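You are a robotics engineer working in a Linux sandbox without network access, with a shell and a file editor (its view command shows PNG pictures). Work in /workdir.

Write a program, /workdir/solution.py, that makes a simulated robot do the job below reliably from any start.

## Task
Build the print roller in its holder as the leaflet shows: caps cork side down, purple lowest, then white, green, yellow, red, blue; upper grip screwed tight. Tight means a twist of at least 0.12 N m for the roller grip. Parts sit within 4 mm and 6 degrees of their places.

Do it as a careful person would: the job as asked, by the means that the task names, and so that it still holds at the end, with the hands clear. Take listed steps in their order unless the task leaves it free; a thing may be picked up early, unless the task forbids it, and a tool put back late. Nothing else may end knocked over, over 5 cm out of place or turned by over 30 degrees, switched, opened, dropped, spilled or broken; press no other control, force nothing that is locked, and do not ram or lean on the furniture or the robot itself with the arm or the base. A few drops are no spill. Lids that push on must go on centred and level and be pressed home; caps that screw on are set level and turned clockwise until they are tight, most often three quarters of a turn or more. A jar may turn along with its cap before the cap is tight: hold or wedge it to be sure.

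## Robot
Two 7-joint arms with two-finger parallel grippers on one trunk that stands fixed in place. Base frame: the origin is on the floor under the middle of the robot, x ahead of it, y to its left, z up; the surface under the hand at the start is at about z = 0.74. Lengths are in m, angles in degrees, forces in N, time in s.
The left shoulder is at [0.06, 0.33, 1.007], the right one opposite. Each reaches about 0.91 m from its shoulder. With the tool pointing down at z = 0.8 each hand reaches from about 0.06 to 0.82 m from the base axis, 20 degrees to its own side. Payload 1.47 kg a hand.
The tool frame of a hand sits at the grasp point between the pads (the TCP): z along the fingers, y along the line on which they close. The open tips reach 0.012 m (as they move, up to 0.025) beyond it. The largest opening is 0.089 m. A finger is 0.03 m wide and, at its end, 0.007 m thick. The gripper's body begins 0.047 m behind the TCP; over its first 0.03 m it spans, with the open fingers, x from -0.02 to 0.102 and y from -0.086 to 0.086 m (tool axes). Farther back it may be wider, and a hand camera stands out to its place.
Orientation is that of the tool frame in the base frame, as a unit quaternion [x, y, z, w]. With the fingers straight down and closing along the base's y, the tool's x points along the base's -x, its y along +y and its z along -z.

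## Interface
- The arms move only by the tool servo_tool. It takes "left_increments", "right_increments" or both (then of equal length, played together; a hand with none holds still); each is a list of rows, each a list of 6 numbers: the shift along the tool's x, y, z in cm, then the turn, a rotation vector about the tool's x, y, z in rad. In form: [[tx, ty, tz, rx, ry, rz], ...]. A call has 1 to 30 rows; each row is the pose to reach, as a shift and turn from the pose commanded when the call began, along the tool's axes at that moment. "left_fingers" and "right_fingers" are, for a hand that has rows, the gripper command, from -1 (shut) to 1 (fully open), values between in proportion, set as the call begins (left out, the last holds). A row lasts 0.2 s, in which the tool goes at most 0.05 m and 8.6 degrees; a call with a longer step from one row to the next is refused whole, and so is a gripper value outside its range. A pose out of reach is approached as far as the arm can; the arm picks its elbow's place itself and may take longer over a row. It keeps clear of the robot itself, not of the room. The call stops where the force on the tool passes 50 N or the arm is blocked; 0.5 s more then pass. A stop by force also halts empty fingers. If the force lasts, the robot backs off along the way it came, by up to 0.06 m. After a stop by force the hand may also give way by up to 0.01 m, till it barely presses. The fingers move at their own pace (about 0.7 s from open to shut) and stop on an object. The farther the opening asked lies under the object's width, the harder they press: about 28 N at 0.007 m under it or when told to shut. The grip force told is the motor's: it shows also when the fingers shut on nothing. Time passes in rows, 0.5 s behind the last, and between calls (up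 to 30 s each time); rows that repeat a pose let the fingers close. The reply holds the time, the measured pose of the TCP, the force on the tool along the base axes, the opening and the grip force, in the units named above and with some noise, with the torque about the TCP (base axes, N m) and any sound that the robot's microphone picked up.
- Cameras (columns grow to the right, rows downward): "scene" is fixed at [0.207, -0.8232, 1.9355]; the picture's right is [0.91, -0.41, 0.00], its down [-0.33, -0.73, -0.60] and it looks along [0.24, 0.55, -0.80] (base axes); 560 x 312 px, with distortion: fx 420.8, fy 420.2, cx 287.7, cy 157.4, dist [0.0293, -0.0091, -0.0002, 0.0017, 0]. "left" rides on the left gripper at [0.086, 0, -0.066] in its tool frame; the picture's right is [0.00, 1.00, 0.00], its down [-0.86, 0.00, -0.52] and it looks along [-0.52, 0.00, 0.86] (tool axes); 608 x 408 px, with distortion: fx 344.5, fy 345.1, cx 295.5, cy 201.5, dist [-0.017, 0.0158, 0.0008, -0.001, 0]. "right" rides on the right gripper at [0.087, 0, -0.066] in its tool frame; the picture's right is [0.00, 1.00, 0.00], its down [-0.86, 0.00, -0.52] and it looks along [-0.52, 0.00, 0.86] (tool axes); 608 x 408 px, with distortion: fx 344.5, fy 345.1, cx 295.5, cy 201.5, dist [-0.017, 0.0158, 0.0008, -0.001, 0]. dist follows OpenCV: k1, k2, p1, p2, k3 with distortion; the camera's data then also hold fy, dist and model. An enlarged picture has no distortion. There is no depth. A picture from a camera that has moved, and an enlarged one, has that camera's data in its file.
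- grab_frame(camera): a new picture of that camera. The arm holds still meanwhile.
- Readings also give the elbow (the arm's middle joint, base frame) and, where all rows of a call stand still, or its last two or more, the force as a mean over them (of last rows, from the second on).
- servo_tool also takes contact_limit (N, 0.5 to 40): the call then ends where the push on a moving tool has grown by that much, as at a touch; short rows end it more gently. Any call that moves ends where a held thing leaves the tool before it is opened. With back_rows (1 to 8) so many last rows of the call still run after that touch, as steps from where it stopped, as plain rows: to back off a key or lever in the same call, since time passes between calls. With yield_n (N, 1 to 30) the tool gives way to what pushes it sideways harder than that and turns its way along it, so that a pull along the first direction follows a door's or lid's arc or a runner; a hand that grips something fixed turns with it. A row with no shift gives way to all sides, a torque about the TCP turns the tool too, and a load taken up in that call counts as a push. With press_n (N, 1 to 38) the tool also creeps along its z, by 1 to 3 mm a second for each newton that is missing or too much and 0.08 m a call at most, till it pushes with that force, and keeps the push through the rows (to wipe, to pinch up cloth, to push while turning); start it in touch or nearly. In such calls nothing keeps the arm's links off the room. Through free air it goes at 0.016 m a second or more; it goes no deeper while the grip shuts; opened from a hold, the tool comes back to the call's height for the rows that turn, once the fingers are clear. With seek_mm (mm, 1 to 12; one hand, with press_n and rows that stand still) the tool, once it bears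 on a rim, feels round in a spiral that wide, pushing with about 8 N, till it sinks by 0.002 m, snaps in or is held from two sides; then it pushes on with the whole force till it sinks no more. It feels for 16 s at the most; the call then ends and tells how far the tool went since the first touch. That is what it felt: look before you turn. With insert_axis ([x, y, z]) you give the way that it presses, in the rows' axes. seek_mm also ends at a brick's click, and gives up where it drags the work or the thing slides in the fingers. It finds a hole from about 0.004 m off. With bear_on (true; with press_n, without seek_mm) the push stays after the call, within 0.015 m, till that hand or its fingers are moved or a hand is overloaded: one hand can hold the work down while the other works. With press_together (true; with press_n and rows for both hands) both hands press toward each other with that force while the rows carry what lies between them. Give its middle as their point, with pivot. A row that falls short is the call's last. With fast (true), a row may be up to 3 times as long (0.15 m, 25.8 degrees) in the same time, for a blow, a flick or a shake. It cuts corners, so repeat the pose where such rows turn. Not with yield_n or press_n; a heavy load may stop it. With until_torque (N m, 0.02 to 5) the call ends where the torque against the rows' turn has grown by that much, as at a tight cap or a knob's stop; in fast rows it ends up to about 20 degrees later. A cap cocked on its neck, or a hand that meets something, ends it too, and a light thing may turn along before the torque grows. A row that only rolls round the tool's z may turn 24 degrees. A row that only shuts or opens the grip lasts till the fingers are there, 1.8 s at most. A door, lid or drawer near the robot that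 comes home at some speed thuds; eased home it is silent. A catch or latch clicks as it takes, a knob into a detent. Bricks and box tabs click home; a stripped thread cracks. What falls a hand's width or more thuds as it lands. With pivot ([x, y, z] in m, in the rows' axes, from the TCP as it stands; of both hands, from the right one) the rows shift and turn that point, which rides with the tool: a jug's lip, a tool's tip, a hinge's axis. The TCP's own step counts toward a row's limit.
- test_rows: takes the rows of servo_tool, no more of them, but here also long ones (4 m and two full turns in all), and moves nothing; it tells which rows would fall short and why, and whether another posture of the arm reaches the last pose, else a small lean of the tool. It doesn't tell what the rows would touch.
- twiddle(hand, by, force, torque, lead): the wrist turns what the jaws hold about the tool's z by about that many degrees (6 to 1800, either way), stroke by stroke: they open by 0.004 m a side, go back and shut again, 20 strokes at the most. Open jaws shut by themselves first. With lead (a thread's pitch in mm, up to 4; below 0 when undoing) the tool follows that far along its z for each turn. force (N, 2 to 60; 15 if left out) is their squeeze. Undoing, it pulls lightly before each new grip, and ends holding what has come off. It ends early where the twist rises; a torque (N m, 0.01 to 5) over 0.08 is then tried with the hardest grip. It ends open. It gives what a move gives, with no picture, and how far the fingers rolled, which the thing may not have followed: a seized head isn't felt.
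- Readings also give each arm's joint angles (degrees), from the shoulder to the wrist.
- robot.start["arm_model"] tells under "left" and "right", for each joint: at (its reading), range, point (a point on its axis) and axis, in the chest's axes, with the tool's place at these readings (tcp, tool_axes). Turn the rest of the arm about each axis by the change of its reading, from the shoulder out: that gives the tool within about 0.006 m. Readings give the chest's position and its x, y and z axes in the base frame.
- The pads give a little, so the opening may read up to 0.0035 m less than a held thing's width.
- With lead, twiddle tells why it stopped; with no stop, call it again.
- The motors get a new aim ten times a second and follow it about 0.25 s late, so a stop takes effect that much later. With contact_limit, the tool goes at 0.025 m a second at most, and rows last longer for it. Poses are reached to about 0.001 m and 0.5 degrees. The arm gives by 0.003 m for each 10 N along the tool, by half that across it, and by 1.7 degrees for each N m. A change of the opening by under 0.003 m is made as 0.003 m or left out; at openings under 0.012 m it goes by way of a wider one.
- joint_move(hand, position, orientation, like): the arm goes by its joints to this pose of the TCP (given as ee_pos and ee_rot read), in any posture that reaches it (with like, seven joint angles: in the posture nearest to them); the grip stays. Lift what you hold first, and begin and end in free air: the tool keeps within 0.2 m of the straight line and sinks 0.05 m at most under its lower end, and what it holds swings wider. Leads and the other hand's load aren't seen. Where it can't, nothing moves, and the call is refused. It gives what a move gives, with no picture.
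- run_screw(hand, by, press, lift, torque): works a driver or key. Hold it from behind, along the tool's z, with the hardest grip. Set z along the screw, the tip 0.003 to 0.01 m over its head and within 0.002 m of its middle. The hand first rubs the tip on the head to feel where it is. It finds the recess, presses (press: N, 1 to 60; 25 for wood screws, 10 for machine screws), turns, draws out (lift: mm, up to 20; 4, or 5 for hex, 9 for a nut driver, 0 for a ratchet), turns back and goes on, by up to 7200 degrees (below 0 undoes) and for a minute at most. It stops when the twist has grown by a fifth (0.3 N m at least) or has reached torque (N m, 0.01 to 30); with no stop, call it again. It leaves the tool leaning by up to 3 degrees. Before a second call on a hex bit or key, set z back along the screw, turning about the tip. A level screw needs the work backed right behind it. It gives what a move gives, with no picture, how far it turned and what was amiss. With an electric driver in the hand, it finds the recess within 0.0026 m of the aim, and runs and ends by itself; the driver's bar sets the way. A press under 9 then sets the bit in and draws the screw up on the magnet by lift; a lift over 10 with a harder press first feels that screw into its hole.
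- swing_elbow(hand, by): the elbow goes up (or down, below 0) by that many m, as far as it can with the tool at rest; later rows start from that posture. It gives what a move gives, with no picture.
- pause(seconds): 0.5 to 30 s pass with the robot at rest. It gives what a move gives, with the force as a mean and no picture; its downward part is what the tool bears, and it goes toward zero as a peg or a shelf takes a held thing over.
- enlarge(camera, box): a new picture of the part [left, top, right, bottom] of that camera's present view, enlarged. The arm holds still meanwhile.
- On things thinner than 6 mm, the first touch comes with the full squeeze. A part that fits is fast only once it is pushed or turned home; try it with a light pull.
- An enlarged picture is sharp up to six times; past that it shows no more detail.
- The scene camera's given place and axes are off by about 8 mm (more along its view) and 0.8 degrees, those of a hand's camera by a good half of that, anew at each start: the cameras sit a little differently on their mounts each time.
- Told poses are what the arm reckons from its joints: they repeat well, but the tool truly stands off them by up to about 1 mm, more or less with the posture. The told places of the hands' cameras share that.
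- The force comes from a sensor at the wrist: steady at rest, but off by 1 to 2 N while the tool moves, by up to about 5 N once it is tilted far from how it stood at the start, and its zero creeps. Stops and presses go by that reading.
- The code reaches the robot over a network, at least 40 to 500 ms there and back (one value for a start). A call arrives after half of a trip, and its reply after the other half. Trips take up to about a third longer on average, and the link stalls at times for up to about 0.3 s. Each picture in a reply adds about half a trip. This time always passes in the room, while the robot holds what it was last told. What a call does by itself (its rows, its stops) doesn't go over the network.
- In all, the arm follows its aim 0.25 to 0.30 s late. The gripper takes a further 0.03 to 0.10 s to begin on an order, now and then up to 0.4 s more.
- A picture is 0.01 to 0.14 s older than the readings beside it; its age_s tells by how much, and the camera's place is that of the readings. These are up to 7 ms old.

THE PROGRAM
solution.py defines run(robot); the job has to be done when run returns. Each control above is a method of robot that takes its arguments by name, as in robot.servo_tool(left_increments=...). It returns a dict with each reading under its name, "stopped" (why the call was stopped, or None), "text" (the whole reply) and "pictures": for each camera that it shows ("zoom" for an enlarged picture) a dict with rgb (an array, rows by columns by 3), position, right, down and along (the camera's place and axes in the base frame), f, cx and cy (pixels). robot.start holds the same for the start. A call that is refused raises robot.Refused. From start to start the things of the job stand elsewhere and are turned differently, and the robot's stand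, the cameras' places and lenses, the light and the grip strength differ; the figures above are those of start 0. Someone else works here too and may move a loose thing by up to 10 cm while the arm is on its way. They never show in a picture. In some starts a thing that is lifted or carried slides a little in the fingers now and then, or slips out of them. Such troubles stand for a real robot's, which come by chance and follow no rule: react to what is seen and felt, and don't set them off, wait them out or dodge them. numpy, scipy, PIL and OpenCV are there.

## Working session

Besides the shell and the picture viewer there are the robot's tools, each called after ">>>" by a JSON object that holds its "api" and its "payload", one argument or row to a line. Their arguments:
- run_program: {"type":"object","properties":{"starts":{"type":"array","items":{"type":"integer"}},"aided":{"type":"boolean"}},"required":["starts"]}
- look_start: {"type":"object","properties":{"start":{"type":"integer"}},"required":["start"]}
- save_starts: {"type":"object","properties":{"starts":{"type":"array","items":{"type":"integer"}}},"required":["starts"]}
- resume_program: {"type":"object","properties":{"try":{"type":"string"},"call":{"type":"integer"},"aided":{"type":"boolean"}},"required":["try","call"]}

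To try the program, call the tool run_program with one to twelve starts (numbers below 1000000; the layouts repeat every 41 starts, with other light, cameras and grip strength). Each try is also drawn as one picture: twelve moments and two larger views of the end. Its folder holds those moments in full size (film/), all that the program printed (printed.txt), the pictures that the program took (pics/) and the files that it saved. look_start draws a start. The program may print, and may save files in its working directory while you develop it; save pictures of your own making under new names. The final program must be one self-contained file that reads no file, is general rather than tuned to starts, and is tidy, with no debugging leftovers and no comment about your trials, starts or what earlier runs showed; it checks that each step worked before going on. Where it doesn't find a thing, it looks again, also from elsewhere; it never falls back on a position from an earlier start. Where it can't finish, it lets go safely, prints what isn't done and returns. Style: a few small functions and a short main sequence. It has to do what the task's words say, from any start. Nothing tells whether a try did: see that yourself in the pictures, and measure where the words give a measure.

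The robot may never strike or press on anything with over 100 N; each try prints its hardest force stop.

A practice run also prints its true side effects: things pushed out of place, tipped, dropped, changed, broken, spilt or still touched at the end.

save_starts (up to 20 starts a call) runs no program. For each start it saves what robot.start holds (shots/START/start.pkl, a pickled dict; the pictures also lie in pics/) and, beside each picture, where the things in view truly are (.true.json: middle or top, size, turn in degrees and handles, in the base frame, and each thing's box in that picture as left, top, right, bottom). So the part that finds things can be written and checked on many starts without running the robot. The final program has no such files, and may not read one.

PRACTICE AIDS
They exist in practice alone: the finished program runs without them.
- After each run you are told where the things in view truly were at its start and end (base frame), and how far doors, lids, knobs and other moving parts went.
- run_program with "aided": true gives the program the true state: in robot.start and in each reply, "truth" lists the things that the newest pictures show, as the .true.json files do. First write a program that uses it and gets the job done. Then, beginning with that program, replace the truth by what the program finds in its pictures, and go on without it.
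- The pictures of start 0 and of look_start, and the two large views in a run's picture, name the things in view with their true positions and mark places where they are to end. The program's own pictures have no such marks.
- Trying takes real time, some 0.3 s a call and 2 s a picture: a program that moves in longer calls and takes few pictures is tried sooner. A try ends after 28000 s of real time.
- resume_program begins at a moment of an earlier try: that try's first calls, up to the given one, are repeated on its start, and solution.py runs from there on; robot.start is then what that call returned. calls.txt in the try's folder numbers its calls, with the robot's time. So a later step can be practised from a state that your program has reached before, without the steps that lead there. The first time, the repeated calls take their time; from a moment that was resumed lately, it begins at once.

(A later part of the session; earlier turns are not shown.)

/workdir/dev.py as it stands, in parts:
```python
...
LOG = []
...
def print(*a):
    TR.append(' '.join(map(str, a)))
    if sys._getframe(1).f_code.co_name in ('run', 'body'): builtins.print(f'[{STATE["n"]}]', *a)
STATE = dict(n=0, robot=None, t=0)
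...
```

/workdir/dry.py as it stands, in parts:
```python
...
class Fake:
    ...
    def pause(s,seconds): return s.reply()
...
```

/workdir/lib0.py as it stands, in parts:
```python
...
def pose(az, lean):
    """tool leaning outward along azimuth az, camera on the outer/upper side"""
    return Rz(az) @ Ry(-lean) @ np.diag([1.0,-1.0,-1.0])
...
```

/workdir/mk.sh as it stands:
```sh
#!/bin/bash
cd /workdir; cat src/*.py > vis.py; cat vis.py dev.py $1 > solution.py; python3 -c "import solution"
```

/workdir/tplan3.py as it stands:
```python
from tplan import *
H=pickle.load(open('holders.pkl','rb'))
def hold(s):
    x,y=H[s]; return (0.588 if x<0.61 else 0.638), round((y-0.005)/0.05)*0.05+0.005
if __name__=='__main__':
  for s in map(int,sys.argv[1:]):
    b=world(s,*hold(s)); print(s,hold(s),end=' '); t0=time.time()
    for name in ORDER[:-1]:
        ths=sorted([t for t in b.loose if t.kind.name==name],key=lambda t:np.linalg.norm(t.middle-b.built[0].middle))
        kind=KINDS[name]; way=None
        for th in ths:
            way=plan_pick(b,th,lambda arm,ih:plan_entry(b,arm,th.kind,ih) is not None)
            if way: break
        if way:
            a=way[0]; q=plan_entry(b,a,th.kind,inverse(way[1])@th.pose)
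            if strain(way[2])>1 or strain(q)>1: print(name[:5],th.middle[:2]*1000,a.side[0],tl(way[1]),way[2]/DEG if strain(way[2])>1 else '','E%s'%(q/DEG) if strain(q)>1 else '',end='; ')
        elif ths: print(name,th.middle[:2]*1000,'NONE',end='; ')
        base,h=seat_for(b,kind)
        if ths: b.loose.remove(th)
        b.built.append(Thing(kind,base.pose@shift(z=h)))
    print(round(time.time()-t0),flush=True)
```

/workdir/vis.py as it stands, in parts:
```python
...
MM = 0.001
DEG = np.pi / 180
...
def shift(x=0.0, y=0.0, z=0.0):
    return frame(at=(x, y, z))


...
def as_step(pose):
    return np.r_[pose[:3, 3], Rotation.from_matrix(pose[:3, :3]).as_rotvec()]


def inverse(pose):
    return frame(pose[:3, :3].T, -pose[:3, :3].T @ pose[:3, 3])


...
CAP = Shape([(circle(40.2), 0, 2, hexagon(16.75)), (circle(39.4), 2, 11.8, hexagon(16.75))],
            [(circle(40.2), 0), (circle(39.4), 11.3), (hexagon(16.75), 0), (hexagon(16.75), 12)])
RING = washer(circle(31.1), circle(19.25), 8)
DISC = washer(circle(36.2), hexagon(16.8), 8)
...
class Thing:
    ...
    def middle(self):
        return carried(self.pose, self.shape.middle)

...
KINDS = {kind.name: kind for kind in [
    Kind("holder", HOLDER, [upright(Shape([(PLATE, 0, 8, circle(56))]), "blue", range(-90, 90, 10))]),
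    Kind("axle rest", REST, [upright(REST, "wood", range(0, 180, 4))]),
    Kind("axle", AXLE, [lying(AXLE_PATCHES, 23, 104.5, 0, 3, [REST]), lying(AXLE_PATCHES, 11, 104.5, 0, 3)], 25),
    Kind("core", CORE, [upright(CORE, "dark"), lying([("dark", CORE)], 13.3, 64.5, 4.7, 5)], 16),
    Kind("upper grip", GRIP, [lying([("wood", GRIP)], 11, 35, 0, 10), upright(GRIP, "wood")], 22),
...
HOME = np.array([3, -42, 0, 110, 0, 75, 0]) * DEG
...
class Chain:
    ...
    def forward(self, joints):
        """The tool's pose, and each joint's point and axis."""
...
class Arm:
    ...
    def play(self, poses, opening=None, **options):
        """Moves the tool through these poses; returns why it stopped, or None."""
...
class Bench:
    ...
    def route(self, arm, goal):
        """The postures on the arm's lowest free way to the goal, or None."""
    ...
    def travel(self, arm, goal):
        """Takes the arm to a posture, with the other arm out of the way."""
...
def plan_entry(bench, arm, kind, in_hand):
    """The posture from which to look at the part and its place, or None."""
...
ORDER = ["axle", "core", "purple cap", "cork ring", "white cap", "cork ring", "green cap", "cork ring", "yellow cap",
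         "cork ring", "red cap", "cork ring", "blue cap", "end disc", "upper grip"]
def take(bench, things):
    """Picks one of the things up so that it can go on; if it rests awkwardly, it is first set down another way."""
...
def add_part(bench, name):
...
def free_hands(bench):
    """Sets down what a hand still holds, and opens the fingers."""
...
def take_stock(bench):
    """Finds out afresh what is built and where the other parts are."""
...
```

>>> {"api": "run_program", "payload": {
  "starts": [27,28],
  "aided": true
}}

```text
start 27: the program ran to its end; ended at 255 s after 142 calls; force stops 0; side effects: none; picture: runs/031_start27/film.png
truly, at the start (base frame, m): roller axle middle [0.513, 0.153, 0.763], turned 163.0 degrees; roller core middle [0.698, -0.067, 0.804], turned -113.0 degrees; violet print cap middle [0.607, -0.409, 0.746], turned 95.0 degrees; cork ring middle [0.709, 0.103, 0.744], turned -142.0 degrees; white print cap middle [0.672, 0.222, 0.746], turned -112.0 degrees; cork ring middle [0.565, 0.335, 0.744], turned 123.0 degrees; green print cap middle [0.526, -0.157, 0.746], turned 0.0 degrees; cork ring middle [0.609, -0.34, 0.744], turned 26.0 degrees; yellow print cap middle [0.836, 0.351, 0.746], turned 115.0 degrees; cork ring middle [0.703, 0.338, 0.744], turned 12.0 degrees; red print cap middle [0.503, 0.027, 0.746], turned -14.0 degrees; cork ring middle [0.553, -0.289, 0.744], turned -157.0 degrees; blue print cap middle [0.636, -0.218, 0.746], turned -55.0 degrees; end disc middle [0.387, 0.277, 0.744], turned -130.0 degrees; roller grip middle [0.501, -0.083, 0.751], turned 168.0 degrees; axle rest middle [0.494, 0.159, 0.749], turned -107.0 degrees
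truly, at the end (base frame, m): roller axle middle [0.589, 0.005, 0.853], turned -30.0 degrees; roller core middle [0.588, 0.005, 0.882], turned -90.0 degrees; violet print cap middle [0.607, -0.409, 0.746], turned 95.0 degrees; cork ring middle [0.709, 0.103, 0.744], turned -142.0 degrees; white print cap middle [0.672, 0.222, 0.746], turned -112.0 degrees; cork ring middle [0.565, 0.335, 0.744], turned 123.0 degrees; green print cap middle [0.526, -0.157, 0.746], turned 0.0 degrees; cork ring middle [0.609, -0.34, 0.744], turned 26.0 degrees; yellow print cap middle [0.836, 0.351, 0.746], turned 115.0 degrees; cork ring middle [0.703, 0.338, 0.744], turned 12.0 degrees; red print cap middle [0.503, 0.027, 0.746], turned -14.0 degrees; cork ring middle [0.553, -0.289, 0.744], turned -157.0 degrees; blue print cap middle [0.636, -0.218, 0.746], turned -55.0 degrees; end disc middle [0.387, 0.277, 0.744], turned -130.0 degrees; roller grip middle [0.501, -0.083, 0.751], turned 168.0 degrees
[{'name': 'roller axle', 'centre': [0.514, 0.154, 0.814], 'size': [0.022, 0.025, 0.209], 'yaw': -119.0, 'tilt': 90, 'foot_top_z': [0.802, 0.825]}]
[{'name': 'roller axle', 'centre': [0.581, 0.299, 0.751], 'size': [0.022, 0.025, 0.209], 'yaw': 178.0, 'tilt': 90, 'foot_top_z': [0.74, 0.762]}]
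[69] Setback: test.
[142] The roller is built and its upper grip is tight.

start 28: the program ran to its end; ended at 414 s after 167 calls; force stops 0; side effects: none; picture: runs/031_start28/film.png
truly, at the start (base frame, m): roller axle middle [0.694, 0.287, 0.763], turned 164.0 degrees; roller core middle [0.668, -0.181, 0.804], turned 14.0 degrees; violet print cap middle [0.642, -0.032, 0.746], turned -59.0 degrees; cork ring middle [0.694, -0.124, 0.744], turned 0.0 degrees; white print cap middle [0.469, 0.399, 0.746], turned 151.0 degrees; cork ring middle [0.774, 0.497, 0.744], turned -60.0 degrees; green print cap middle [0.742, -0.188, 0.746], turned -65.0 degrees; cork ring middle [0.554, -0.227, 0.744], turned -154.0 degrees; yellow print cap middle [0.405, 0.218, 0.746], turned -175.0 degrees; cork ring middle [0.83, 0.383, 0.744], turned 46.0 degrees; red print cap middle [0.799, 0.105, 0.746], turned 69.0 degrees; cork ring middle [0.772, -0.096, 0.744], turned -109.0 degrees; blue print cap middle [0.749, -0.335, 0.746], turned -116.0 degrees; end disc middle [0.72, 0.068, 0.744], turned 9.0 degrees; roller grip middle [0.657, -0.283, 0.751], turned -120.0 degrees; axle rest middle [0.675, 0.293, 0.749], turned -106.0 degrees
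truly, at the end (base frame, m): roller axle middle [0.639, 0.105, 0.853], turned -30.0 degrees; roller core middle [0.639, 0.106, 0.882], turned 90.0 degrees; violet print cap middle [0.642, -0.032, 0.746], turned -59.0 degrees; cork ring middle [0.694, -0.124, 0.744], turned 0.0 degrees; white print cap middle [0.469, 0.399, 0.746], turned 151.0 degrees; cork ring middle [0.774, 0.497, 0.744], turned -60.0 degrees; green print cap middle [0.742, -0.188, 0.746], turned -65.0 degrees; cork ring middle [0.554, -0.227, 0.744], turned -154.0 degrees; yellow print cap middle [0.405, 0.218, 0.746], turned -175.0 degrees; cork ring middle [0.83, 0.383, 0.744], turned 46.0 degrees; red print cap middle [0.799, 0.105, 0.746], turned 69.0 degrees; cork ring middle [0.772, -0.096, 0.744], turned -109.0 degrees; blue print cap middle [0.749, -0.335, 0.746], turned -116.0 degrees; end disc middle [0.72, 0.068, 0.744], turned 9.0 degrees; roller grip middle [0.657, -0.283, 0.751], turned -120.0 degrees
[{'name': 'roller axle', 'centre': [0.694, 0.289, 0.813], 'size': [0.022, 0.025, 0.209], 'yaw': -151.0, 'tilt': 90, 'foot_top_z': [0.801, 0.824]}]
[{'name': 'roller axle', 'centre': [0.581, 0.419, 0.754], 'size': [0.022, 0.025, 0.209], 'yaw': -165.0, 'tilt': 96, 'foot_top_z': [0.733, 0.775]}]
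[65] Setback: test.
[167] The roller is built and its upper grip is tight.
```

```bash
cd /workdir && ls runs | tr '\n' ' ' | cut -c1-1800; echo; for d in runs/02[0-9]_* runs/01[5-9]_*; do grep -H -E "RAISED|held thing|leaves|left the" $d/trace.txt 2>/dev/null | grep -v "^.*take\b" | cut -c6-190; done | grep -v "^028" | head -90
```

```text
003_start0 004_start0 005_start0 006_start0 007_start0 008_start1 008_start2 008_start3 008_start4 008_start5 008_start6 009_start0 010_start0 011_start0 012_start0 013_start0 014_start0 015_start0 015_start1 015_start2 015_start3 016_start1 017_start1 018_start2 019_start2 020_start2 021_start2 022_start0 022_start1 022_start3 022_start4 022_start5 022_start6 022_start7 022_start8 023_start2 024_start10 024_start11 024_start12 024_start13 024_start14 024_start15 024_start16 024_start17 024_start18 024_start7 024_start8 024_start9 025_start7 025_start8 026_start10 026_start11 026_start12 026_start13 026_start14 026_start15 026_start7 026_start9 027_start12 028_start16 028_start17 028_start18 028_start19 029_start16 029_start19 029_start20 029_start21 029_start22 029_start23 029_start24 029_start25 030_start16 030_start17 030_start21 030_start26 030_start27 030_start28 031_start27 031_start28 

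024_start10/trace.txt:calibrate [6-6] RAISED Trouble('the left arm has no free way')
024_start10/trace.txt:calibrate [12-12] RAISED Trouble('the left arm has no free way')
024_start10/trace.txt:calibrate [18-18] RAISED Trouble('the left arm has no free way')
024_start10/trace.txt:calibrate [24-24] RAISED Trouble('the left arm has no free way')
024_start10/trace.txt:calibrate [30-30] RAISED Trouble('the left arm has no free way')
024_start10/trace.txt:calibrate [36-36] RAISED Trouble('the left arm has no free way')
024_start10/trace.txt:calibrate [42-42] RAISED Trouble('the left arm has no free way')
024_start10/trace.txt:calibrate [48-48] RAISED Trouble('the left arm has no free way')
024_start10/trace.txt:calibrate [54-54] RAISED Trouble('the left arm has no free way')
024_start10/trace.txt:calibrate [60-60] RAISED Trouble('the left arm has no free way')
024_start10/trace.txt:calibrate [66-66] RAISED Trouble('the left arm has no free way')
024_start10/trace.txt:calibrate [72-72] RAISED Trouble('the left arm has no free way')
024_start11/trace.txt:calibrate [6-6] RAISED Trouble('the left arm has no free way')
024_start11/trace.txt:calibrate [12-12] RAISED Trouble('the left arm has no free way')
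024_start11/trace.txt:calibrate [18-18] RAISED Trouble('the left arm has no free way')
024_start11/trace.txt:calibrate [24-24] RAISED Trouble('the left arm has no free way')
024_start11/trace.txt:calibrate [30-30] RAISED Trouble('the left arm has no free way')
024_start11/trace.txt:calibrate [36-36] RAISED Trouble('the left arm has no free way')
024_start11/trace.txt:calibrate [42-42] RAISED Trouble('the left arm has no free way')
024_start11/trace.txt:calibrate [48-48] RAISED Trouble('the left arm has no free way')
024_start11/trace.txt:calibrate [54-54] RAISED Trouble('the left arm has no free way')
024_start11/trace.txt:calibrate [60-60] RAISED Trouble('the left arm has no free way')
024_start11/trace.txt:calibrate [66-66] RAISED Trouble('the left arm has no free way')
024_start11/trace.txt:calibrate [72-72] RAISED Trouble('the left arm has no free way')
024_start12/trace.txt:calibrate [6-6] RAISED Trouble('the left arm has no free way')
024_start12/trace.txt:calibrate [12-12] RAISED Trouble('the left arm has no free way')
024_start12/trace.txt:calibrate [18-18] RAISED Trouble('the left arm has no free way')
024_start12/trace.txt:calibrate [24-24] RAISED Trouble('the left arm has no free way')
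024_start12/trace.txt:calibrate [30-30] RAISED Trouble('the left arm has no free way')
024_start12/trace.txt:calibrate [36-36] RAISED Trouble('the left arm has no free way')
024_start12/trace.txt:calibrate [42-42] RAISED Trouble('the left arm has no free way')
024_start12/trace.txt:calibrate [48-48] RAISED Trouble('the left arm has no free way')
024_start12/trace.txt:calibrate [54-54] RAISED Trouble('the left arm has no free way')
024_start12/trace.txt:calibrate [60-60] RAISED Trouble('the left arm has no free way')
024_start12/trace.txt:calibrate [66-66] RAISED Trouble('the left arm has no free way')
024_start12/trace.txt:calibrate [72-72] RAISED Trouble('the left arm has no free way')
024_start13/trace.txt:calibrate [6-6] RAISED Trouble('the left arm has no free way')
024_start13/trace.txt:calibrate [12-12] RAISED Trouble('the left arm has no free way')
024_start13/trace.txt:calibrate [18-18] RAISED Trouble('the left arm has no free way')
024_start13/trace.txt:calibrate [24-24] RAISED Trouble('the left arm has no free way')
024_start13/trace.txt:calibrate [30-30] RAISED Trouble('the left arm has no free way')
024_start13/trace.txt:calibrate [36-36] RAISED Trouble('the left arm has no free way')
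024_start13/trace.txt:calibrate [42-42] RAISED Trouble('the left arm has no free way')
024_start13/trace.txt:calibrate [48-48] RAISED Trouble('the left arm has no free way')
024_start13/trace.txt:calibrate [54-54] RAISED Trouble('the left arm has no free way')
024_start13/trace.txt:calibrate [60-60] RAISED Trouble('the left arm has no free way')
024_start13/trace.txt:calibrate [66-66] RAISED Trouble('the left arm has no free way')
024_start13/trace.txt:calibrate [72-72] RAISED Trouble('the left arm has no free way')
024_start14/trace.txt:calibrate [6-6] RAISED Trouble('the left arm has no free way')
024_start14/trace.txt:calibrate [12-12] RAISED Trouble('the left arm has no free way')
024_start14/trace.txt:calibrate [18-18] RAISED Trouble('the left arm has no free way')
024_start14/trace.txt:calibrate [24-24] RAISED Trouble('the left arm has no free way')
024_start14/trace.txt:calibrate [30-30] RAISED Trouble('the left arm has no free way')
024_start14/trace.txt:calibrate [36-36] RAISED Trouble('the left arm has no free way')
024_start14/trace.txt:calibrate [42-42] RAISED Trouble('the left arm has no free way')
024_start14/trace.txt:calibrate [48-48] RAISED Trouble('the left arm has no free way')
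024_start14/trace.txt:calibrate [54-54] RAISED Trouble('the left arm has no free way')
024_start14/trace.txt:calibrate [60-60] RAISED Trouble('the left arm has no free way')
024_start14/trace.txt:calibrate [66-66] RAISED Trouble('the left arm has no free way')
024_start14/trace.txt:calibrate [72-72] RAISED Trouble('the left arm has no free way')
024_start15/trace.txt:calibrate [6-6] RAISED Trouble('the left arm has no free way')
024_start15/trace.txt:calibrate [12-12] RAISED Trouble('the left arm has no free way')
024_start15/trace.txt:calibrate [18-18] RAISED Trouble('the left arm has no free way')
024_start15/trace.txt:calibrate [24-24] RAISED Trouble('the left arm has no free way')
024_start15/trace.txt:calibrate [30-30] RAISED Trouble('the left arm has no free way')
024_start15/trace.txt:calibrate [36-36] RAISED Trouble('the left arm has no free way')
024_start15/trace.txt:calibrate [42-42] RAISED Trouble('the left arm has no free way')
024_start15/trace.txt:calibrate [48-48] RAISED Trouble('the left arm has no free way')
024_start15/trace.txt:calibrate [54-54] RAISED Trouble('the left arm has no free way')
024_start15/trace.txt:calibrate [60-60] RAISED Trouble('the left arm has no free way')
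024_start15/trace.txt:calibrate [66-66] RAISED Trouble('the left arm has no free way')
024_start15/trace.txt:calibrate [72-72] RAISED Trouble('the left arm has no free way')
024_start16/trace.txt:calibrate [6-6] RAISED Trouble('the left arm has no free way')
024_start16/trace.txt:calibrate [12-12] RAISED Trouble('the left arm has no free way')
024_start16/trace.txt:calibrate [18-18] RAISED Trouble('the left arm has no free way')
024_start16/trace.txt:calibrate [24-24] RAISED Trouble('the left arm has no free way')
024_start16/trace.txt:calibrate [30-30] RAISED Trouble('the left arm has no free way')
024_start16/trace.txt:calibrate [36-36] RAISED Trouble('the left arm has no free way')
024_start16/trace.txt:calibrate [42-42] RAISED Trouble('the left arm has no free way')
024_start16/trace.txt:calibrate [48-48] RAISED Trouble('the left arm has no free way')
024_start16/trace.txt:calibrate [54-54] RAISED Trouble('the left arm has no free way')
024_start16/trace.txt:calibrate [60-60] RAISED Trouble('the left arm has no free way')
024_start16/trace.txt:calibrate [66-66] RAISED Trouble('the left arm has no free way')
024_start16/trace.txt:calibrate [72-72] RAISED Trouble('the left arm has no free way')
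024_start17/trace.txt:calibrate [6-6] RAISED Trouble('the left arm has no free way')
024_start17/trace.txt:calibrate [12-12] RAISED Trouble('the left arm has no free way')
024_start17/trace.txt:calibrate [18-18] RAISED Trouble('the left arm has no free way')
024_start17/trace.txt:calibrate [24-24] RAISED Trouble('the left arm has no free way')
024_start17/trace.txt:calibrate [30-30] RAISED Trouble('the left arm has no free way')
024_start17/trace.txt:calibrate [36-36] RAISED Trouble('the left arm has no free way')
```

```bash
cd /workdir && for d in runs/022_* runs/025_* runs/026_* runs/029_*; do echo -n "${d#runs/}: "; grep -E "Setback" $d/printed.txt 2>/dev/null | sed 's/Setback: the //' | uniq -f1 | head -6 | cut -c1-70 | tr '\n' ';'; echo; done; grep -B6 -A3 -m1 "no longer\|left the\|held" runs/029_start16/trace.txt | cut -c1-200 | head -5; grep -n "  ! " runs/029_start16/trace.txt | cut -c1-220 | head
```

```text
022_start0: cork ring is not where it was.;upper grip is not where it was.;upper grip is not in its place.;
022_start1: upper grip is not screwed tight.;
022_start3: upper grip is not screwed tight.;
022_start4: 
022_start5: upper grip is not where it was.;
022_start6: 
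022_start7: fingers touched something beside the white cap.;
022_start8: hands have no way to the upper grip.;
025_start7: [187] cork ring is not in the fingers.;[270] hands have no way to the yellow cap.;
025_start8: [266] red cap is not in the fingers.;
026_start10: 
026_start11: [215] right arm was stopped on its way: stopped in row 20 (right hand);
026_start12: [425] upper grip does not go on.;
026_start13: [123] purple cap is not in the fingers.;
026_start14: [392] upper grip does not go on.;[468] upper grip is not in its place.;[509] upper grip is not where it was.;
026_start15: 
026_start7: [222] cork ring is not in the fingers.;
026_start9: [229] yellow cap is not in the fingers.;[452] upper grip does not go on.;
029_start16: [296] right arm was stopped on its way: stopped (right hand): the held;[336] cork ring is not in sight.;[496] hands have no way to the cork ring.;[536] cork ring is not in sight.;
029_start19: [328] end disc is not in the fingers.;
029_start20: [248] cork ring is not in the fingers.;
029_start21: [105] axle does not go on.;[269] cork ring is not in the fingers.;
029_start22: [124] cork ring is not in the fingers.;
029_start23: 
029_start24: 
029_start25: 
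   fit rise_of #287 share 0.86 [ 0.4 -0.1  0.8 -0.6  0.8  3.5]
rise_of [285-287] t=643 cpu=0.2 ('red cap', np.float64(0.8))
== cork ring at call 287
plan_pick [287-287] t=643 cpu=0.1 ('cork ring', ('right', 'az 15 lean 40', array([  4.4,  12.9,   3.4, 153.6,  -9.1, -26.6,   2.1])))
   fit pick #291 share 0.84 [ 0.3 -0.2  0.4 -0.  -0.  -0.1]
26:  ! 89 servo_tool stopped in row 12 (left hand): the force on the tool changed by as much as was asked; the  []
153:  ! 296 joint_move stopped (right hand): the held thing left the tool; the commanded pose is now the measured ['heard: thud']
```

```bash
cd /workdir && cat x_fault.py res.py b_rest.py; cat > x_drop.py <<'EOF'

def body(robot):
    import random
    bench = Bench(robot)
    take_stock(bench)
    rnd = random.Random(int(bench.loose[3].middle[0] * 1e5))
    for name in ORDER[:2]:
        add_part(bench, name)
    todo = [t for t in bench.loose if t.shape in (CAP, RING, DISC)]
    rnd.shuffle(todo)
    names = {'purple cap': 'violet print cap'}
    for thing in todo:
        try:
            LOG.append(dict(who='state', n=STATE['n'], name=thing.kind.name, built=[(t.kind.name, t.pose.tolist()) for t in bench.built], loose=[(t.kind.name, t.pose.tolist()) for t in bench.loose],
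                    foot=bench.foot.tolist(), wall=float(bench.wall), mounts=[(a.mount.tolist(), a.mount_error.tolist()) for a in bench.arms]))
            arm = take(bench, [thing])
            robot.grab_frame(camera='scene'); before = STATE['truth']
            stops = [arm.joints] + bench.route(arm, plan_entry(bench, arm, thing.kind, arm.in_hand))
            poses = []
            for a, b in zip(stops, stops[1:]):
                pa, pb = arm.chain.forward(a)[0], arm.chain.forward(b)[0]
                n = int(max(np.linalg.norm((pa - pb)[:3, 3]) / 0.03, abs(a - b).sum() / (10 * DEG), np.linalg.norm(as_step(inverse(pa) @ pb)[3:]) / (6 * DEG))) + 2
                poses += [arm.chain.forward(q)[0] for q in np.linspace(a, b, n)[1:]]
            k = rnd.randrange(len(poses))
            arm.play(poses[:k]); z = arm.pose[2, 3]
            arm.held = None
            arm.play(poses[k:], thing.kind.width + 4 * MM)
            bench.travel(arm, HOME)
            robot.pause(seconds=2)
            robot.grab_frame(camera='scene'); after = STATE['truth']
            new = [t for t in after if not any(t['name'] == u['name'] and np.allclose(t['centre'], u['centre'], atol=0.003) for u in before)]
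            print(STATE['n'], thing.kind.name, f'{k}/{len(poses)} z {z:.2f} at', np.round(poses[k][:2, 3] * 1000), [(t['name'], t['centre'], t.get('tilt')) for t in new])
            for t in new:
                if t['centre'][2] > 0.7 and t['name'] != 'roller axle' and t['name'] != 'roller core':
                    bench.loose.append(Thing(KINDS['bottle cap'], shift(*t['centre']) @ shift(z=-0.004)))
        except (Trouble, robot.Refused) as e:
            print('trouble', e); free_hands(bench)
_run = body
EOF
./mk.sh x_drop.py
```

```text
FAULTS = ['axle', 'core', 'upper grip/lying', 'upper grip/upright']
_check = check_hold
def check_hold(arm):
    name = arm.held.kind.name
    if name == 'upper grip': name += '/upright' if arm.in_hand[2, 2] < -0.98 else '/lying'
    if name in FAULTS and holds(arm):
        FAULTS.remove(name); print('FAULT', name)
        arm.set_fingers(arm.opening + 0.012); arm.set_fingers(0.0)
    _check(arm)
# python3 res.py RUN CALL body.py : solution.py that restores the bench of RUN at CALL and runs body(bench, robot)
import sys,pickle,os,json,glob
run,call,body=sys.argv[1],int(sys.argv[2]),sys.argv[3]
L=pickle.load(open(f'runs/{run}/log.pkl','rb'))
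S=[l for l in L if l['who']=='state' and l['n']<=call][-1]
s=run.split('start')[1]
S['cams']={}
for side in('left','right'):
    j=json.load(open(glob.glob(f'runs/{run}/pics/000_{side}.json')[0])); S['cams'][side]=(j['cx'],j['cy'],j['f'])
open('x_res.py','w').write(f"\nS={S!r}\n"+open(body).read()+"\ndef _run(robot):\n    STATE['n']=%d\n    body(restore(robot,S),robot)\n"%call)
os.system('./mk.sh x_res.py'); print(S['name'],S['n'])
def body(bench, robot):
    for k in range(5):
        try:
            if k: take_stock(bench)
            for name in missing(bench)[:LIMIT - len(bench.built)]:
                add_part(bench, name)
            if not missing(bench): tighten(bench)
            print('fine'); return
        except Trouble as t:
            print('Setback', t)
LIMIT = 16
```

>>> {"api": "run_program", "payload": {
  "starts": [26,27,28,29],
  "aided": true
}}

```text
start 26: the program ran to its end; ended at 522 s after 247 calls; force stops 0; side effects: none; picture: runs/032_start26/film.png
truly, at the start (base frame, m): roller axle middle [0.627, 0.235, 0.763], turned -162.0 degrees; roller core middle [0.642, -0.386, 0.804], turned 28.0 degrees; violet print cap middle [0.706, -0.215, 0.746], turned -175.0 degrees; cork ring middle [0.551, -0.066, 0.744], turned 163.0 degrees; white print cap middle [0.389, 0.269, 0.746], turned 72.0 degrees; cork ring middle [0.749, 0.404, 0.744], turned -45.0 degrees; green print cap middle [0.55, -0.14, 0.746], turned 158.0 degrees; cork ring middle [0.622, -0.153, 0.744], turned -157.0 degrees; yellow print cap middle [0.68, 0.047, 0.746], turned 45.0 degrees; cork ring middle [0.749, 0.02, 0.744], turned 133.0 degrees; red print cap middle [0.832, 0.43, 0.746], turned 87.0 degrees; cork ring middle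 [0.492, 0.101, 0.744], turned 118.0 degrees; blue print cap middle [0.595, -0.309, 0.746], turned 38.0 degrees; end disc middle [0.738, 0.147, 0.744], turned 127.0 degrees; roller grip middle [0.658, -0.046, 0.751], turned 20.0 degrees; axle rest middle [0.608, 0.229, 0.749], turned -72.0 degrees
truly, at the end (base frame, m): roller axle middle [0.589, 0.055, 0.853], turned -30.0 degrees; roller core middle [0.589, 0.054, 0.882], turned 91.0 degrees; violet print cap middle [0.622, -0.024, 0.754], turned -154.0 degrees; cork ring middle [0.586, 0.004, 0.757], turned 108.0 degrees; white print cap middle [0.476, 0.284, 0.746], turned 117.0 degrees; cork ring middle [0.745, 0.375, 0.744], turned -47.0 degrees; green print cap middle [0.554, -0.104, 0.746], turned 164.0 degrees; cork ring middle [0.611, -0.035, 0.744], turned -138.0 degrees; yellow print cap middle [0.666, 0.067, 0.746], turned 64.0 degrees; cork ring middle [0.61, 0.01, 0.752], turned 148.0 degrees; red print cap middle [0.829, 0.415, 0.746], turned 89.0 degrees; cork ring middle [0.567, 0.099, 0.752], turned 123.0 degrees; blue print cap middle [0.621, -0.232, 0.746], turned 50.0 degrees; end disc middle [0.727, 0.153, 0.744], turned 127.0 degrees; roller grip middle [0.658, -0.046, 0.751], turned 60.0 degrees
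[103] 103 cork ring 1/15 z 0.83 at [737. 353.] [('cork ring', [0.745, 0.375, 0.744], 0)]
[116] 116 cork ring 12/16 z 0.95 at [568. 110.] [('cork ring', [0.567, 0.099, 0.752], 0)]
[129] 129 red cap 1/24 z 0.83 at [820. 400.] [('red print cap', [0.829, 0.415, 0.746], 0)]
[143] 143 yellow cap 10/48 z 0.92 at [668.  67.] [('yellow print cap', [0.666, 0.067, 0.746], 0), ('red print cap', [0.829, 0.415, 0.746], 0)]
[156] 156 end disc 3/21 z 0.85 at [720. 153.] [('end disc', [0.727, 0.153, 0.744], 0)]
[169] 169 green cap 3/24 z 0.84 at [547. -81.] [('green print cap', [0.551, -0.094, 0.751], 14)]
[182] 182 blue cap 6/20 z 0.86 at [ 630. -221.] [('blue print cap', [0.621, -0.232, 0.746], 0)]
[195] 195 cork ring 12/13 z 0.99 at [590.   6.] [('cork ring', [0.609, 0.01, 0.752], 0), ('red print cap', [0.829, 0.415, 0.746], 0)]
[208] 208 white cap 18/37 z 0.86 at [490. 269.] [('white print cap', [0.476, 0.284, 0.746], 0)]
[221] 221 cork ring 28/29 z 0.99 at [581.   7.] [('cork ring', [0.586, 0.004, 0.757], 19)]
[234] 234 cork ring 9/14 z 0.93 at [596. -20.] [('cork ring', [0.611, -0.035, 0.744], 0)]
[247] 247 purple cap 10/12 z 0.97 at [609. -11.] [('violet print cap', [0.622, -0.024, 0.754], 0)]

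start 27: the program ran to its end; ended at 433 s after 255 calls; force stops 0; side effects: none; picture: runs/032_start27/film.png
truly, at the start (base frame, m): roller axle middle [0.513, 0.153, 0.763], turned 163.0 degrees; roller core middle [0.698, -0.067, 0.804], turned -113.0 degrees; violet print cap middle [0.607, -0.409, 0.746], turned 95.0 degrees; cork ring middle [0.709, 0.103, 0.744], turned -142.0 degrees; white print cap middle [0.672, 0.222, 0.746], turned -112.0 degrees; cork ring middle [0.565, 0.335, 0.744], turned 123.0 degrees; green print cap middle [0.526, -0.157, 0.746], turned 0.0 degrees; cork ring middle [0.609, -0.34, 0.744], turned 26.0 degrees; yellow print cap middle [0.836, 0.351, 0.746], turned 115.0 degrees; cork ring middle [0.703, 0.338, 0.744], turned 12.0 degrees; red print cap middle [0.503, 0.027, 0.746], turned -14.0 degrees; cork ring middle [0.553, -0.289, 0.744], turned -157.0 degrees; blue print cap middle [0.636, -0.218, 0.746], turned -55.0 degrees; end disc middle [0.387, 0.277, 0.744], turned -130.0 degrees; roller grip middle [0.501, -0.083, 0.751], turned 168.0 degrees; axle rest middle [0.494, 0.159, 0.749], turned -107.0 degrees
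truly, at the end (base frame, m): roller axle middle [0.589, 0.005, 0.853], turned -30.0 degrees; roller core middle [0.589, 0.006, 0.882], turned -90.0 degrees; violet print cap middle [0.597, -0.077, 0.751], turned 66.0 degrees; cork ring middle [0.61, 0.044, 0.752], turned 67.0 degrees; white print cap middle [0.646, 0.186, 0.746], turned -123.0 degrees; cork ring middle [0.61, 0.145, 0.744], turned 107.0 degrees; green print cap middle [0.45, -0.149, 0.746], turned -4.0 degrees; cork ring middle [0.633, -0.165, 0.744], turned 39.0 degrees; yellow print cap middle [0.772, 0.283, 0.746], turned 76.0 degrees; cork ring middle [0.687, 0.224, 0.744], turned 12.0 degrees; red print cap middle [0.522, 0.015, 0.746], turned -24.0 degrees; cork ring middle [0.589, -0.102, 0.744], turned -150.0 degrees; blue print cap middle [0.648, -0.107, 0.746], turned -89.0 degrees; end disc middle [0.45, 0.269, 0.744], turned -123.0 degrees; roller grip middle [0.501, -0.083, 0.751], turned 168.0 degrees
[113] 113 end disc 5/21 z 0.84 at [464. 254.] [('end disc', [0.45, 0.269, 0.744], 0)]
[126] 126 yellow cap 5/17 z 0.90 at [788. 250.] [('yellow print cap', [0.772, 0.283, 0.746], 180)]
[139] 139 cork ring 10/16 z 0.92 at [585. -99.] [('cork ring', [0.589, -0.102, 0.744], 0)]
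[152] 152 cork ring 9/13 z 0.95 at [620.  64.] [('cork ring', [0.61, 0.044, 0.752], 180), ('yellow print cap', [0.772, 0.283, 0.746], 180)]
[165] 165 white cap 8/20 z 0.88 at [663. 176.] [('white print cap', [0.646, 0.186, 0.746], 0)]
[178] 178 cork ring 11/18 z 0.92 at [ 631. -160.] [('cork ring', [0.633, -0.165, 0.744], 0)]
[191] 191 purple cap 13/15 z 0.97 at [603. -68.] [('violet print cap', [0.601, -0.08, 0.751], 165)]
[198] trouble the green cap is not in the fingers
[216] 216 red cap 4/30 z 0.88 at [503.   9.] [('red print cap', [0.522, 0.015, 0.746], 0)]
[229] 229 cork ring 10/15 z 0.93 at [607. 140.] [('cork ring', [0.61, 0.145, 0.744], 0)]
[242] 242 cork ring 6/15 z 0.89 at [676. 207.] [('cork ring', [0.687, 0.224, 0.744], 0)]
[255] 255 blue cap 10/17 z 0.92 at [ 631. -103.] [('violet print cap', [0.597, -0.077, 0.751], 165), ('yellow print cap', [0.772, 0.283, 0.746], 180), ('blue print cap', [0.648, -0.107, 0.746], 0)]

start 28: the program ran to its end; ended at 560 s after 262 calls; force stops 0; side effects: none; picture: runs/032_start28/film.png
truly, at the start (base frame, m): roller axle middle [0.694, 0.287, 0.763], turned 164.0 degrees; roller core middle [0.668, -0.181, 0.804], turned 14.0 degrees; violet print cap middle [0.642, -0.032, 0.746], turned -59.0 degrees; cork ring middle [0.694, -0.124, 0.744], turned 0.0 degrees; white print cap middle [0.469, 0.399, 0.746], turned 151.0 degrees; cork ring middle [0.774, 0.497, 0.744], turned -60.0 degrees; green print cap middle [0.742, -0.188, 0.746], turned -65.0 degrees; cork ring middle [0.554, -0.227, 0.744], turned -154.0 degrees; yellow print cap middle [0.405, 0.218, 0.746], turned -175.0 degrees; cork ring middle [0.83, 0.383, 0.744], turned 46.0 degrees; red print cap middle [0.799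, 0.105, 0.746], turned 69.0 degrees; cork ring middle [0.772, -0.096, 0.744], turned -109.0 degrees; blue print cap middle [0.749, -0.335, 0.746], turned -116.0 degrees; end disc middle [0.72, 0.068, 0.744], turned 9.0 degrees; roller grip middle [0.657, -0.283, 0.751], turned -120.0 degrees; axle rest middle [0.675, 0.293, 0.749], turned -106.0 degrees
truly, at the end (base frame, m): roller axle middle [0.639, 0.105, 0.853], turned -30.0 degrees; roller core middle [0.639, 0.106, 0.882], turned 90.0 degrees; violet print cap middle [0.646, -0.008, 0.746], turned -48.0 degrees; cork ring middle [0.693, -0.076, 0.744], turned 7.0 degrees; white print cap middle [0.495, 0.394, 0.746], turned 140.0 degrees; cork ring middle [0.774, 0.496, 0.744], turned -59.0 degrees; green print cap middle [0.679, 0.022, 0.746], turned -35.0 degrees; cork ring middle [0.635, -0.01, 0.756], turned 129.0 degrees; yellow print cap middle [0.526, 0.145, 0.746], turned 178.0 degrees; cork ring middle [0.765, 0.257, 0.744], turned 36.0 degrees; red print cap middle [0.815, 0.138, 0.746], turned 67.0 degrees; cork ring middle [0.691, 0.02, 0.756], turned -102.0 degrees; blue print cap middle [0.714, -0.047, 0.75], turned -110.0 degrees; end disc middle [0.694, 0.06, 0.748], turned -3.0 degrees; roller grip middle [0.657, -0.283, 0.751], turned -120.0 degrees
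[120] 120 yellow cap 14/20 z 1.00 at [522. 150.] [('yellow print cap', [0.526, 0.145, 0.746], 0)]
[133] 133 green cap 11/13 z 0.97 at [663.  39.] [('green print cap', [0.679, 0.022, 0.746], 0)]
[146] 146 cork ring 6/13 z 0.92 at [741. 239.] [('cork ring', [0.765, 0.257, 0.744], 0)]
[159] 159 white cap 2/23 z 0.82 at [499. 390.] [('white print cap', [0.495, 0.394, 0.746], 0)]
[172] 172 end disc 16/30 z 0.99 at [681.  61.] [('yellow print cap', [0.526, 0.145, 0.746], 0), ('end disc', [0.694, 0.06, 0.748], 14)]
[185] 185 cork ring 3/12 z 0.86 at [689. -62.] [('cork ring', [0.693, -0.076, 0.744], 0), ('yellow print cap', [0.526, 0.145, 0.746], 0)]
[198] 198 cork ring 7/10 z 0.95 at [671.  32.] [('yellow print cap', [0.526, 0.145, 0.746], 0), ('cork ring', [0.691, 0.02, 0.756], 0)]
[211] 211 red cap 7/27 z 1.00 at [788. 110.] [('red print cap', [0.815, 0.138, 0.746], 0)]
[224] 224 cork ring 14/15 z 0.98 at [640.  57.] [('cork ring', [0.631, -0.032, 0.756], 180)]
[237] 237 purple cap 3/16 z 0.84 at [641.  -4.] [('violet print cap', [0.646, -0.008, 0.746], 0), ('cork ring', [0.635, -0.01, 0.756], 180), ('yellow print cap', [0.526, 0.145, 0.746], 0)]
[250] 250 blue cap 10/15 z 0.94 at [686. -29.] [('blue print cap', [0.714, -0.047, 0.75], 12)]
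[262] 262 cork ring 0/17 z 0.82 at [768. 476.] [('cork ring', [0.774, 0.496, 0.744], 0)]

start 29: the program ran to its end; ended at 529 s after 244 calls; force stops 0; side effects: none; picture: runs/032_start29/film.png
truly, at the start (base frame, m): roller axle middle [0.625, 0.217, 0.763], turned -176.0 degrees; roller core middle [0.696, -0.054, 0.804], turned 22.0 degrees; violet print cap middle [0.676, -0.197, 0.746], turned 140.0 degrees; cork ring middle [0.601, -0.192, 0.744], turned -4.0 degrees; white print cap middle [0.736, 0.345, 0.746], turned 145.0 degrees; cork ring middle [0.491, 0.122, 0.744], turned -22.0 degrees; green print cap middle [0.493, -0.008, 0.746], turned 97.0 degrees; cork ring middle [0.729, 0.032, 0.744], turned -97.0 degrees; yellow print cap middle [0.548, 0.499, 0.746], turned 157.0 degrees; cork ring middle [0.687, 0.411, 0.744], turned -166.0 degrees; red print cap middle [0.414, 0.167, 0.746], turned -149.0 degrees; cork ring middle [0.505, -0.34, 0.744], turned -101.0 degrees; blue print cap middle [0.512, -0.229, 0.746], turned -91.0 degrees; end disc middle [0.691, 0.521, 0.744], turned 84.0 degrees; roller grip middle [0.689, -0.381, 0.751], turned 13.0 degrees; axle rest middle [0.605, 0.216, 0.749], turned -86.0 degrees
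truly, at the end (base frame, m): roller axle middle [0.589, 0.056, 0.853], turned -30.0 degrees; roller core middle [0.588, 0.056, 0.882], turned 90.0 degrees; violet print cap middle [0.662, -0.275, 0.746], turned 139.0 degrees; cork ring middle [0.604, -0.031, 0.744], turned 12.0 degrees; white print cap middle [0.62, 0.153, 0.746], turned 115.0 degrees; cork ring middle [0.59, 0.133, 0.744], turned -3.0 degrees; green print cap middle [0.51, 0.092, 0.746], turned -149.0 degrees; cork ring middle [0.726, 0.035, 0.744], turned -105.0 degrees; yellow print cap middle [0.567, 0.489, 0.746], turned 154.0 degrees; cork ring middle [0.674, 0.279, 0.744], turned -80.0 degrees; red print cap middle [0.437, 0.178, 0.746], turned -168.0 degrees; cork ring middle [0.597, -0.208, 0.744], turned -99.0 degrees; blue print cap middle [0.556, -0.037, 0.746], turned -89.0 degrees; end disc middle [0.69, 0.507, 0.744], turned 85.0 degrees; roller grip middle [0.689, -0.381, 0.751], turned 13.0 degrees
[108] 108 red cap 9/35 z 0.96 at [435. 171.] [('red print cap', [0.437, 0.178, 0.746], 0)]
[121] 121 cork ring 9/11 z 0.96 at [597. -11.] [('cork ring', [0.604, -0.031, 0.744], 0)]
[134] 134 cork ring 13/16 z 0.96 at [584. 117.] [('cork ring', [0.591, 0.134, 0.744], 0)]
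[137] trouble the purple cap is not where it was
[154] 154 blue cap 19/21 z 0.98 at [570.   3.] [('blue print cap', [0.556, -0.037, 0.746], 0)]
[167] 167 cork ring 9/16 z 0.93 at [649. 217.] [('cork ring', [0.674, 0.279, 0.744], 0)]
[180] 180 end disc 1/20 z 0.83 at [693. 483.] [('end disc', [0.69, 0.507, 0.744], 0)]
[193] 193 yellow cap 3/28 z 0.83 at [570. 479.] [('yellow print cap', [0.567, 0.489, 0.746], 0)]
[206] 206 green cap 15/33 z 1.02 at [488.  13.] [('green print cap', [0.51, 0.092, 0.746], 180)]
[218] 218 cork ring 0/14 z 0.82 at [725.  31.] [('cork ring', [0.726, 0.035, 0.744], 0)]
[231] 231 white cap 17/21 z 0.96 at [635. 147.] [('white print cap', [0.62, 0.153, 0.746], 0)]
[244] 244 cork ring 8/17 z 0.88 at [ 599. -186.] [('cork ring', [0.597, -0.208, 0.744], 0)]
```

```bash
cd /workdir && cp -r src src_v1 && cat rp.py t11.py dry.py dry.sh && grep -h "^pick" runs/029_start2*/trace.txt | grep -E "opening (3|4)" | sed 's/.*array(\[\(.*\)\]).*/\1/' | awk -F, '{printf "%s", $3}' | cut -c1-600; grep -h "fit pick" runs/029_*/trace.txt | awk '{print $5}' | sort -n | head -20 | tr '\n' ' '
```

```text
from vis import *
import pickle,json,glob,sys
from mont import mont
np.set_printoptions(precision=2,suppress=True,linewidth=200)
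def st(p): return as_step(p)/np.repeat([MM,DEG],3)
def load(run):
    L=pickle.load(open(f'{run}/log.pkl','rb'))
    looks=[l for l in L if l['who']=='look']
    files=[f for f in sorted(glob.glob(f'{run}/pics/*.png'),key=lambda f:int(f.split('/')[-1].split('_')[0])) if '/000_' not in f]
    for l,f in zip(looks[::-1],files[::-1]): l['file']=f
    return L
def getview(run,l):
    f=l['file']
    pic=json.load(open(f[:-4]+'.json')); pic['rgb']=cv2.imread(f)[:,:,::-1].copy()
    v=View(pic,inverse(l['told'])@l['pose'],[Thing(Kind('f',finger_shape(l['opening'])),l['tool'])]); v.tool=l['tool']; v.n=l['n']
    return v
def draw(view,*sp,k=1):
    im=cv2.resize(view.rgb[:,:,::-1],None,fx=k,fy=k,interpolation=cv2.INTER_CUBIC)
    for shape,pose in sp:
        for p in view.outline(shape,pose)[1]: cv2.circle(im,(int(round(((p[0]+.5)*k-.5)*8)),int(round(((p[1]+.5)*k-.5)*8))),7,(255,0,255),-1,cv2.LINE_AA,3)
    return im
# survey offline on the recorded first surveys, against the truth
from t9 import *
from data import truth
from tplan import nm
import time
ALL=ORDER
for run in sorted(sum([glob.glob(f'runs/{a}*') for a in sys.argv[1:]],[])):
    try: plans,h=first_survey(run)
    except Exception: continue
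    T=truth(int(run.split('start')[1])%41); loose=[]; t0=time.time()
    for name,kind in KINDS.items():
        count={"axle rest":1,"bottle cap":0}.get(name,ALL.count(name))
        loose+=spot(plans,kind,count,[h]+loose) if count else []
    out=[]
    for t in loose:
        d=min([np.linalg.norm(t.middle-x['centre']) for x in T if nm(x['name'])==t.kind.name],default=0)
        out.append(f'{t.kind.name[:3]}{t.worth*100:.0f}'+(f'!!{d*1000:.0f}' if d>0.006 else ''))
    print(run[5:],len(loose),' '.join(out),round(time.time()-t0),flush=True)
# kinematic dry run of the whole job: true poses instead of pictures
import vis, pickle, sys, time, types, random
from vis import *
from tplan3 import world, hold
np.set_printoptions(precision=0,suppress=True,linewidth=200)
def scatter(w,n):
    rng=np.random.default_rng(n); hx,hy=w.built[0].pose[:2,3]
    for t in w.loose:
        if t.shape in (AXLE,REST,BOTTLE_CAP): continue
        for _ in range(50):
            c=shift(*t.middle); a=rng.uniform(0,6.28); r=rng.uniform(0,0.1)
            new=Thing(t.kind,shift(r*np.cos(a),r*np.sin(a))@c@turn('z',rng.uniform(0,360))@inverse(c)@t.pose)
            pts=new.balls()[:,:3]
            if min(o.distance(pts).min() for o in w.loose+w.built if o is not t)>t.shape.radius+0.025 and pts[:,0].min()>0.33 and pts[:,1].max()<w.wall-0.07 and (pts[:,0].max()<hx+0.16 or (pts[:,1].min()>hy+0.24 and pts[:,0].max()<0.9)):
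                t.pose=new.pose; break
class Fake:
    class Refused(Exception): pass
    def __init__(s,n):
        s.start=pickle.load(open(f'shots/{n%30}/start.pkl','rb')); s.w=world(n%30,*hold(n%30)); n>=30 and scatter(s.w,n); s.n=0; s.notes=[]
        s.ch={k:Chain(s.start,k) for k in('left','right')}; s.q={k:np.array(s.start[k+'_joint angles'])*DEG for k in s.ch}
        s.aim={k:s.ch[k].forward(s.q[k])[0] for k in s.ch}; s.op={k:0.089 for k in s.ch}
    def reply(s,stopped=None):
        s.n+=1; r=dict(stopped=stopped)
        for k in s.ch:
            p=s.ch[k].forward(s.q[k])[0]
            r.update({k+'_ee_pos':p[:3,3],k+'_ee_rot':Rotation.from_matrix(p[:3,:3]).as_quat(),k+'_joint angles':s.q[k]/DEG,k+'_opening':s.op[k],k+'_ft_force':np.zeros(3),k+'_moment':np.zeros(3)})
        return r
    def pause(s,seconds): return s.reply()
    def twiddle(s,**k): return s.reply('twist')
    def joint_move(s,hand,position,orientation,like):
        s.q[hand]=np.array(like)*DEG; s.aim[hand]=s.ch[hand].forward(s.q[hand])[0]; return s.reply()
    def servo_tool(s,**kw):
        for k in s.ch:
            if k+'_fingers' in kw:
                w=(kw[k+'_fingers']+1)/2*0.089; s.op[k]=w+0.009 if w<s.op[k]-0.02 and w<0.035 else w
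            A=s.aim[k]
            for row in kw.get(k+'_increments',[]):
                T=A@nudge(np.array(row)/[100,100,100,1,1,1]); q=s.ch[k].solve(T,s.q[k])
                if q is None: s.notes.append('short:'+sys._getframe(3).f_code.co_name)
                else: s.q[k]=q
                s.aim[k]=T
        return s.reply('torque' if 'until_torque' in kw else None)
dummy=types.SimpleNamespace(screens=[])
Arm.look=lambda s,*a,**k: types.SimpleNamespace(screens=[])
def cal(bench,arm):
    next(bench.views_from(arm,SURVEY)); h=arm.robot.w.built[0]; top=carried(h.pose,HOLDER.length*UP); n=0
    for aside, lean in ((-45, 12), (45, 12), (35, 50), (0, 31), (-35, 50)):
        tool = leaning(heading(top - arm.chain.shoulder) + aside, lean)
        eye = top - (tool @ CAMERA)[:3, :3] @ [0, -0.03, 0.26]
        joints = bench.posture(arm, [shift(*eye - (tool @ CAMERA)[:3, 3]) @ tool])
        if joints is not None: bench.travel(arm,joints); n+=1
    if n<4: arm.robot.notes.append(f'cal {n}')
    bench.built=[h]
vis.calibrate=cal
def survey(b,names):
    w=b.arms[0].robot.w
    for places in (SURVEY+b.sought,WIDER_SURVEY):
        n=sum(1 for a in b.arms for v in b.views_from(a,places))
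        if n<len(places): b.arms[0].robot.notes.append(f'views {n}/{len(places)}')
        b.floor,b.foot,b.wall=TABLE,w.foot,min(w.wall,0.68); b.loose=w.loose=[t for t in w.loose if t.middle[2]<0.81]
    for name in set(names):
        for k in range(names.count(name)-sum(t.kind.name==name for t in b.loose)):
            b.loose.append(Thing(KINDS[name],shift(0.44,-0.42+0.07*k,TABLE)@KINDS[name].stances[0].pose))
Bench.survey=survey
vis.fit_resting=lambda v,shape,pose,*a:(pose,1.0)
def see_held(arm,view): arm.held.pose=arm.pose@arm.in_hand; return True
vis.see_held=see_held; vis.see_base=lambda *a:None
def rise_of(bench,part):
    ways = [turn("z", aside)[:3, :3] @ [-0.14, 0, 0.2] for aside in (0, -35, 35)]
    bench.look_at(part.balls(high=min(part.shape.length, 0.08)) + [0, 0, 0, 12 * MM], ways); 
    return 0.001 if sys._getframe(2).f_code.co_name!='take_stock' else None
vis.rise_of=rise_of
def find_hole(bench,grip):
    axis = grip.pose[:3, 2]
    ways = [0.17 * UP + 0.16 * carried(turn("z", end + aside), axis) for aside in (0, -25, 25, -45, 45) for end in (0, 180)]
    bench.look_at(grip.balls() + [0, 0, 0, 12 * MM], [0.22 * UP] if abs(axis[2]) > 0.7 else ways)
    if not hasattr(grip,'seen') and random.random()<.5: grip.pose=grip.pose@shift(z=GRIP.length) @ turn("x", 180)
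    grip.seen=1
vis.find_hole=find_hole
def where():
    b=sys._getframe(2).f_locals.get('bench'); return f' @{missing(b)[:1]} {np.array(b.sought)*1000}'
def weigh(a): a.k=getattr(a,'k',0)+1; return a.k
Arm.weigh=weigh
if __name__=='__main__':
  for n in map(int,sys.argv[1:]):
    r=Fake(n); out=[]; vis.print=lambda s:(out.append(s[:70]+where()),); t=time.time(); run(r)
    print(n,r.n,round(time.time()-t),sorted(set(r.notes)),[o for o in out[:1] if 'is built' not in o],'OK' if 'is built' in out[-1] else 'FAIL',flush=True)
#!/bin/bash
cd /workdir; export OMP_NUM_THREADS=1
python3 dry.py $(seq 0 2 29) > v/p1.txt 2>&1 & python3 dry.py $(seq 1 2 29) > v/p2.txt 2>&1; wait; sort -n v/p1.txt v/p2.txt
  745.9 744.4 745.8 744.2  745.7 744.2 745.8  744.2 746.1  744.3 745.9 744.   745.9 743.9 745.8 744.4  746.1  744.4 745.8  744.5 745.7 743.9 746.  743.9  746.  744.2 745.7 744.2  745.9 744.1 746.  744.2 745.8 744.   745.8 744.   745.8 744.3 745.9 744.3  745.9  744.3 745.7 744.2 745.8  744.4  745.8 744.1  745.9 744.4 745.9 744.4 745.9 744.3 746.  744.4 745.9  744.4  746.  744.   745.7  744.2 746.2 744.1  745.7 744.1 745.9 744.1 745.7  744.3  745.6 743.7
0.50 0.50 0.50 0.52 0.53 0.54 0.55 0.56 0.58 0.59 0.60 0.60 0.62 0.62 0.64 0.68 0.68 0.68 0.68 0.69 
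```

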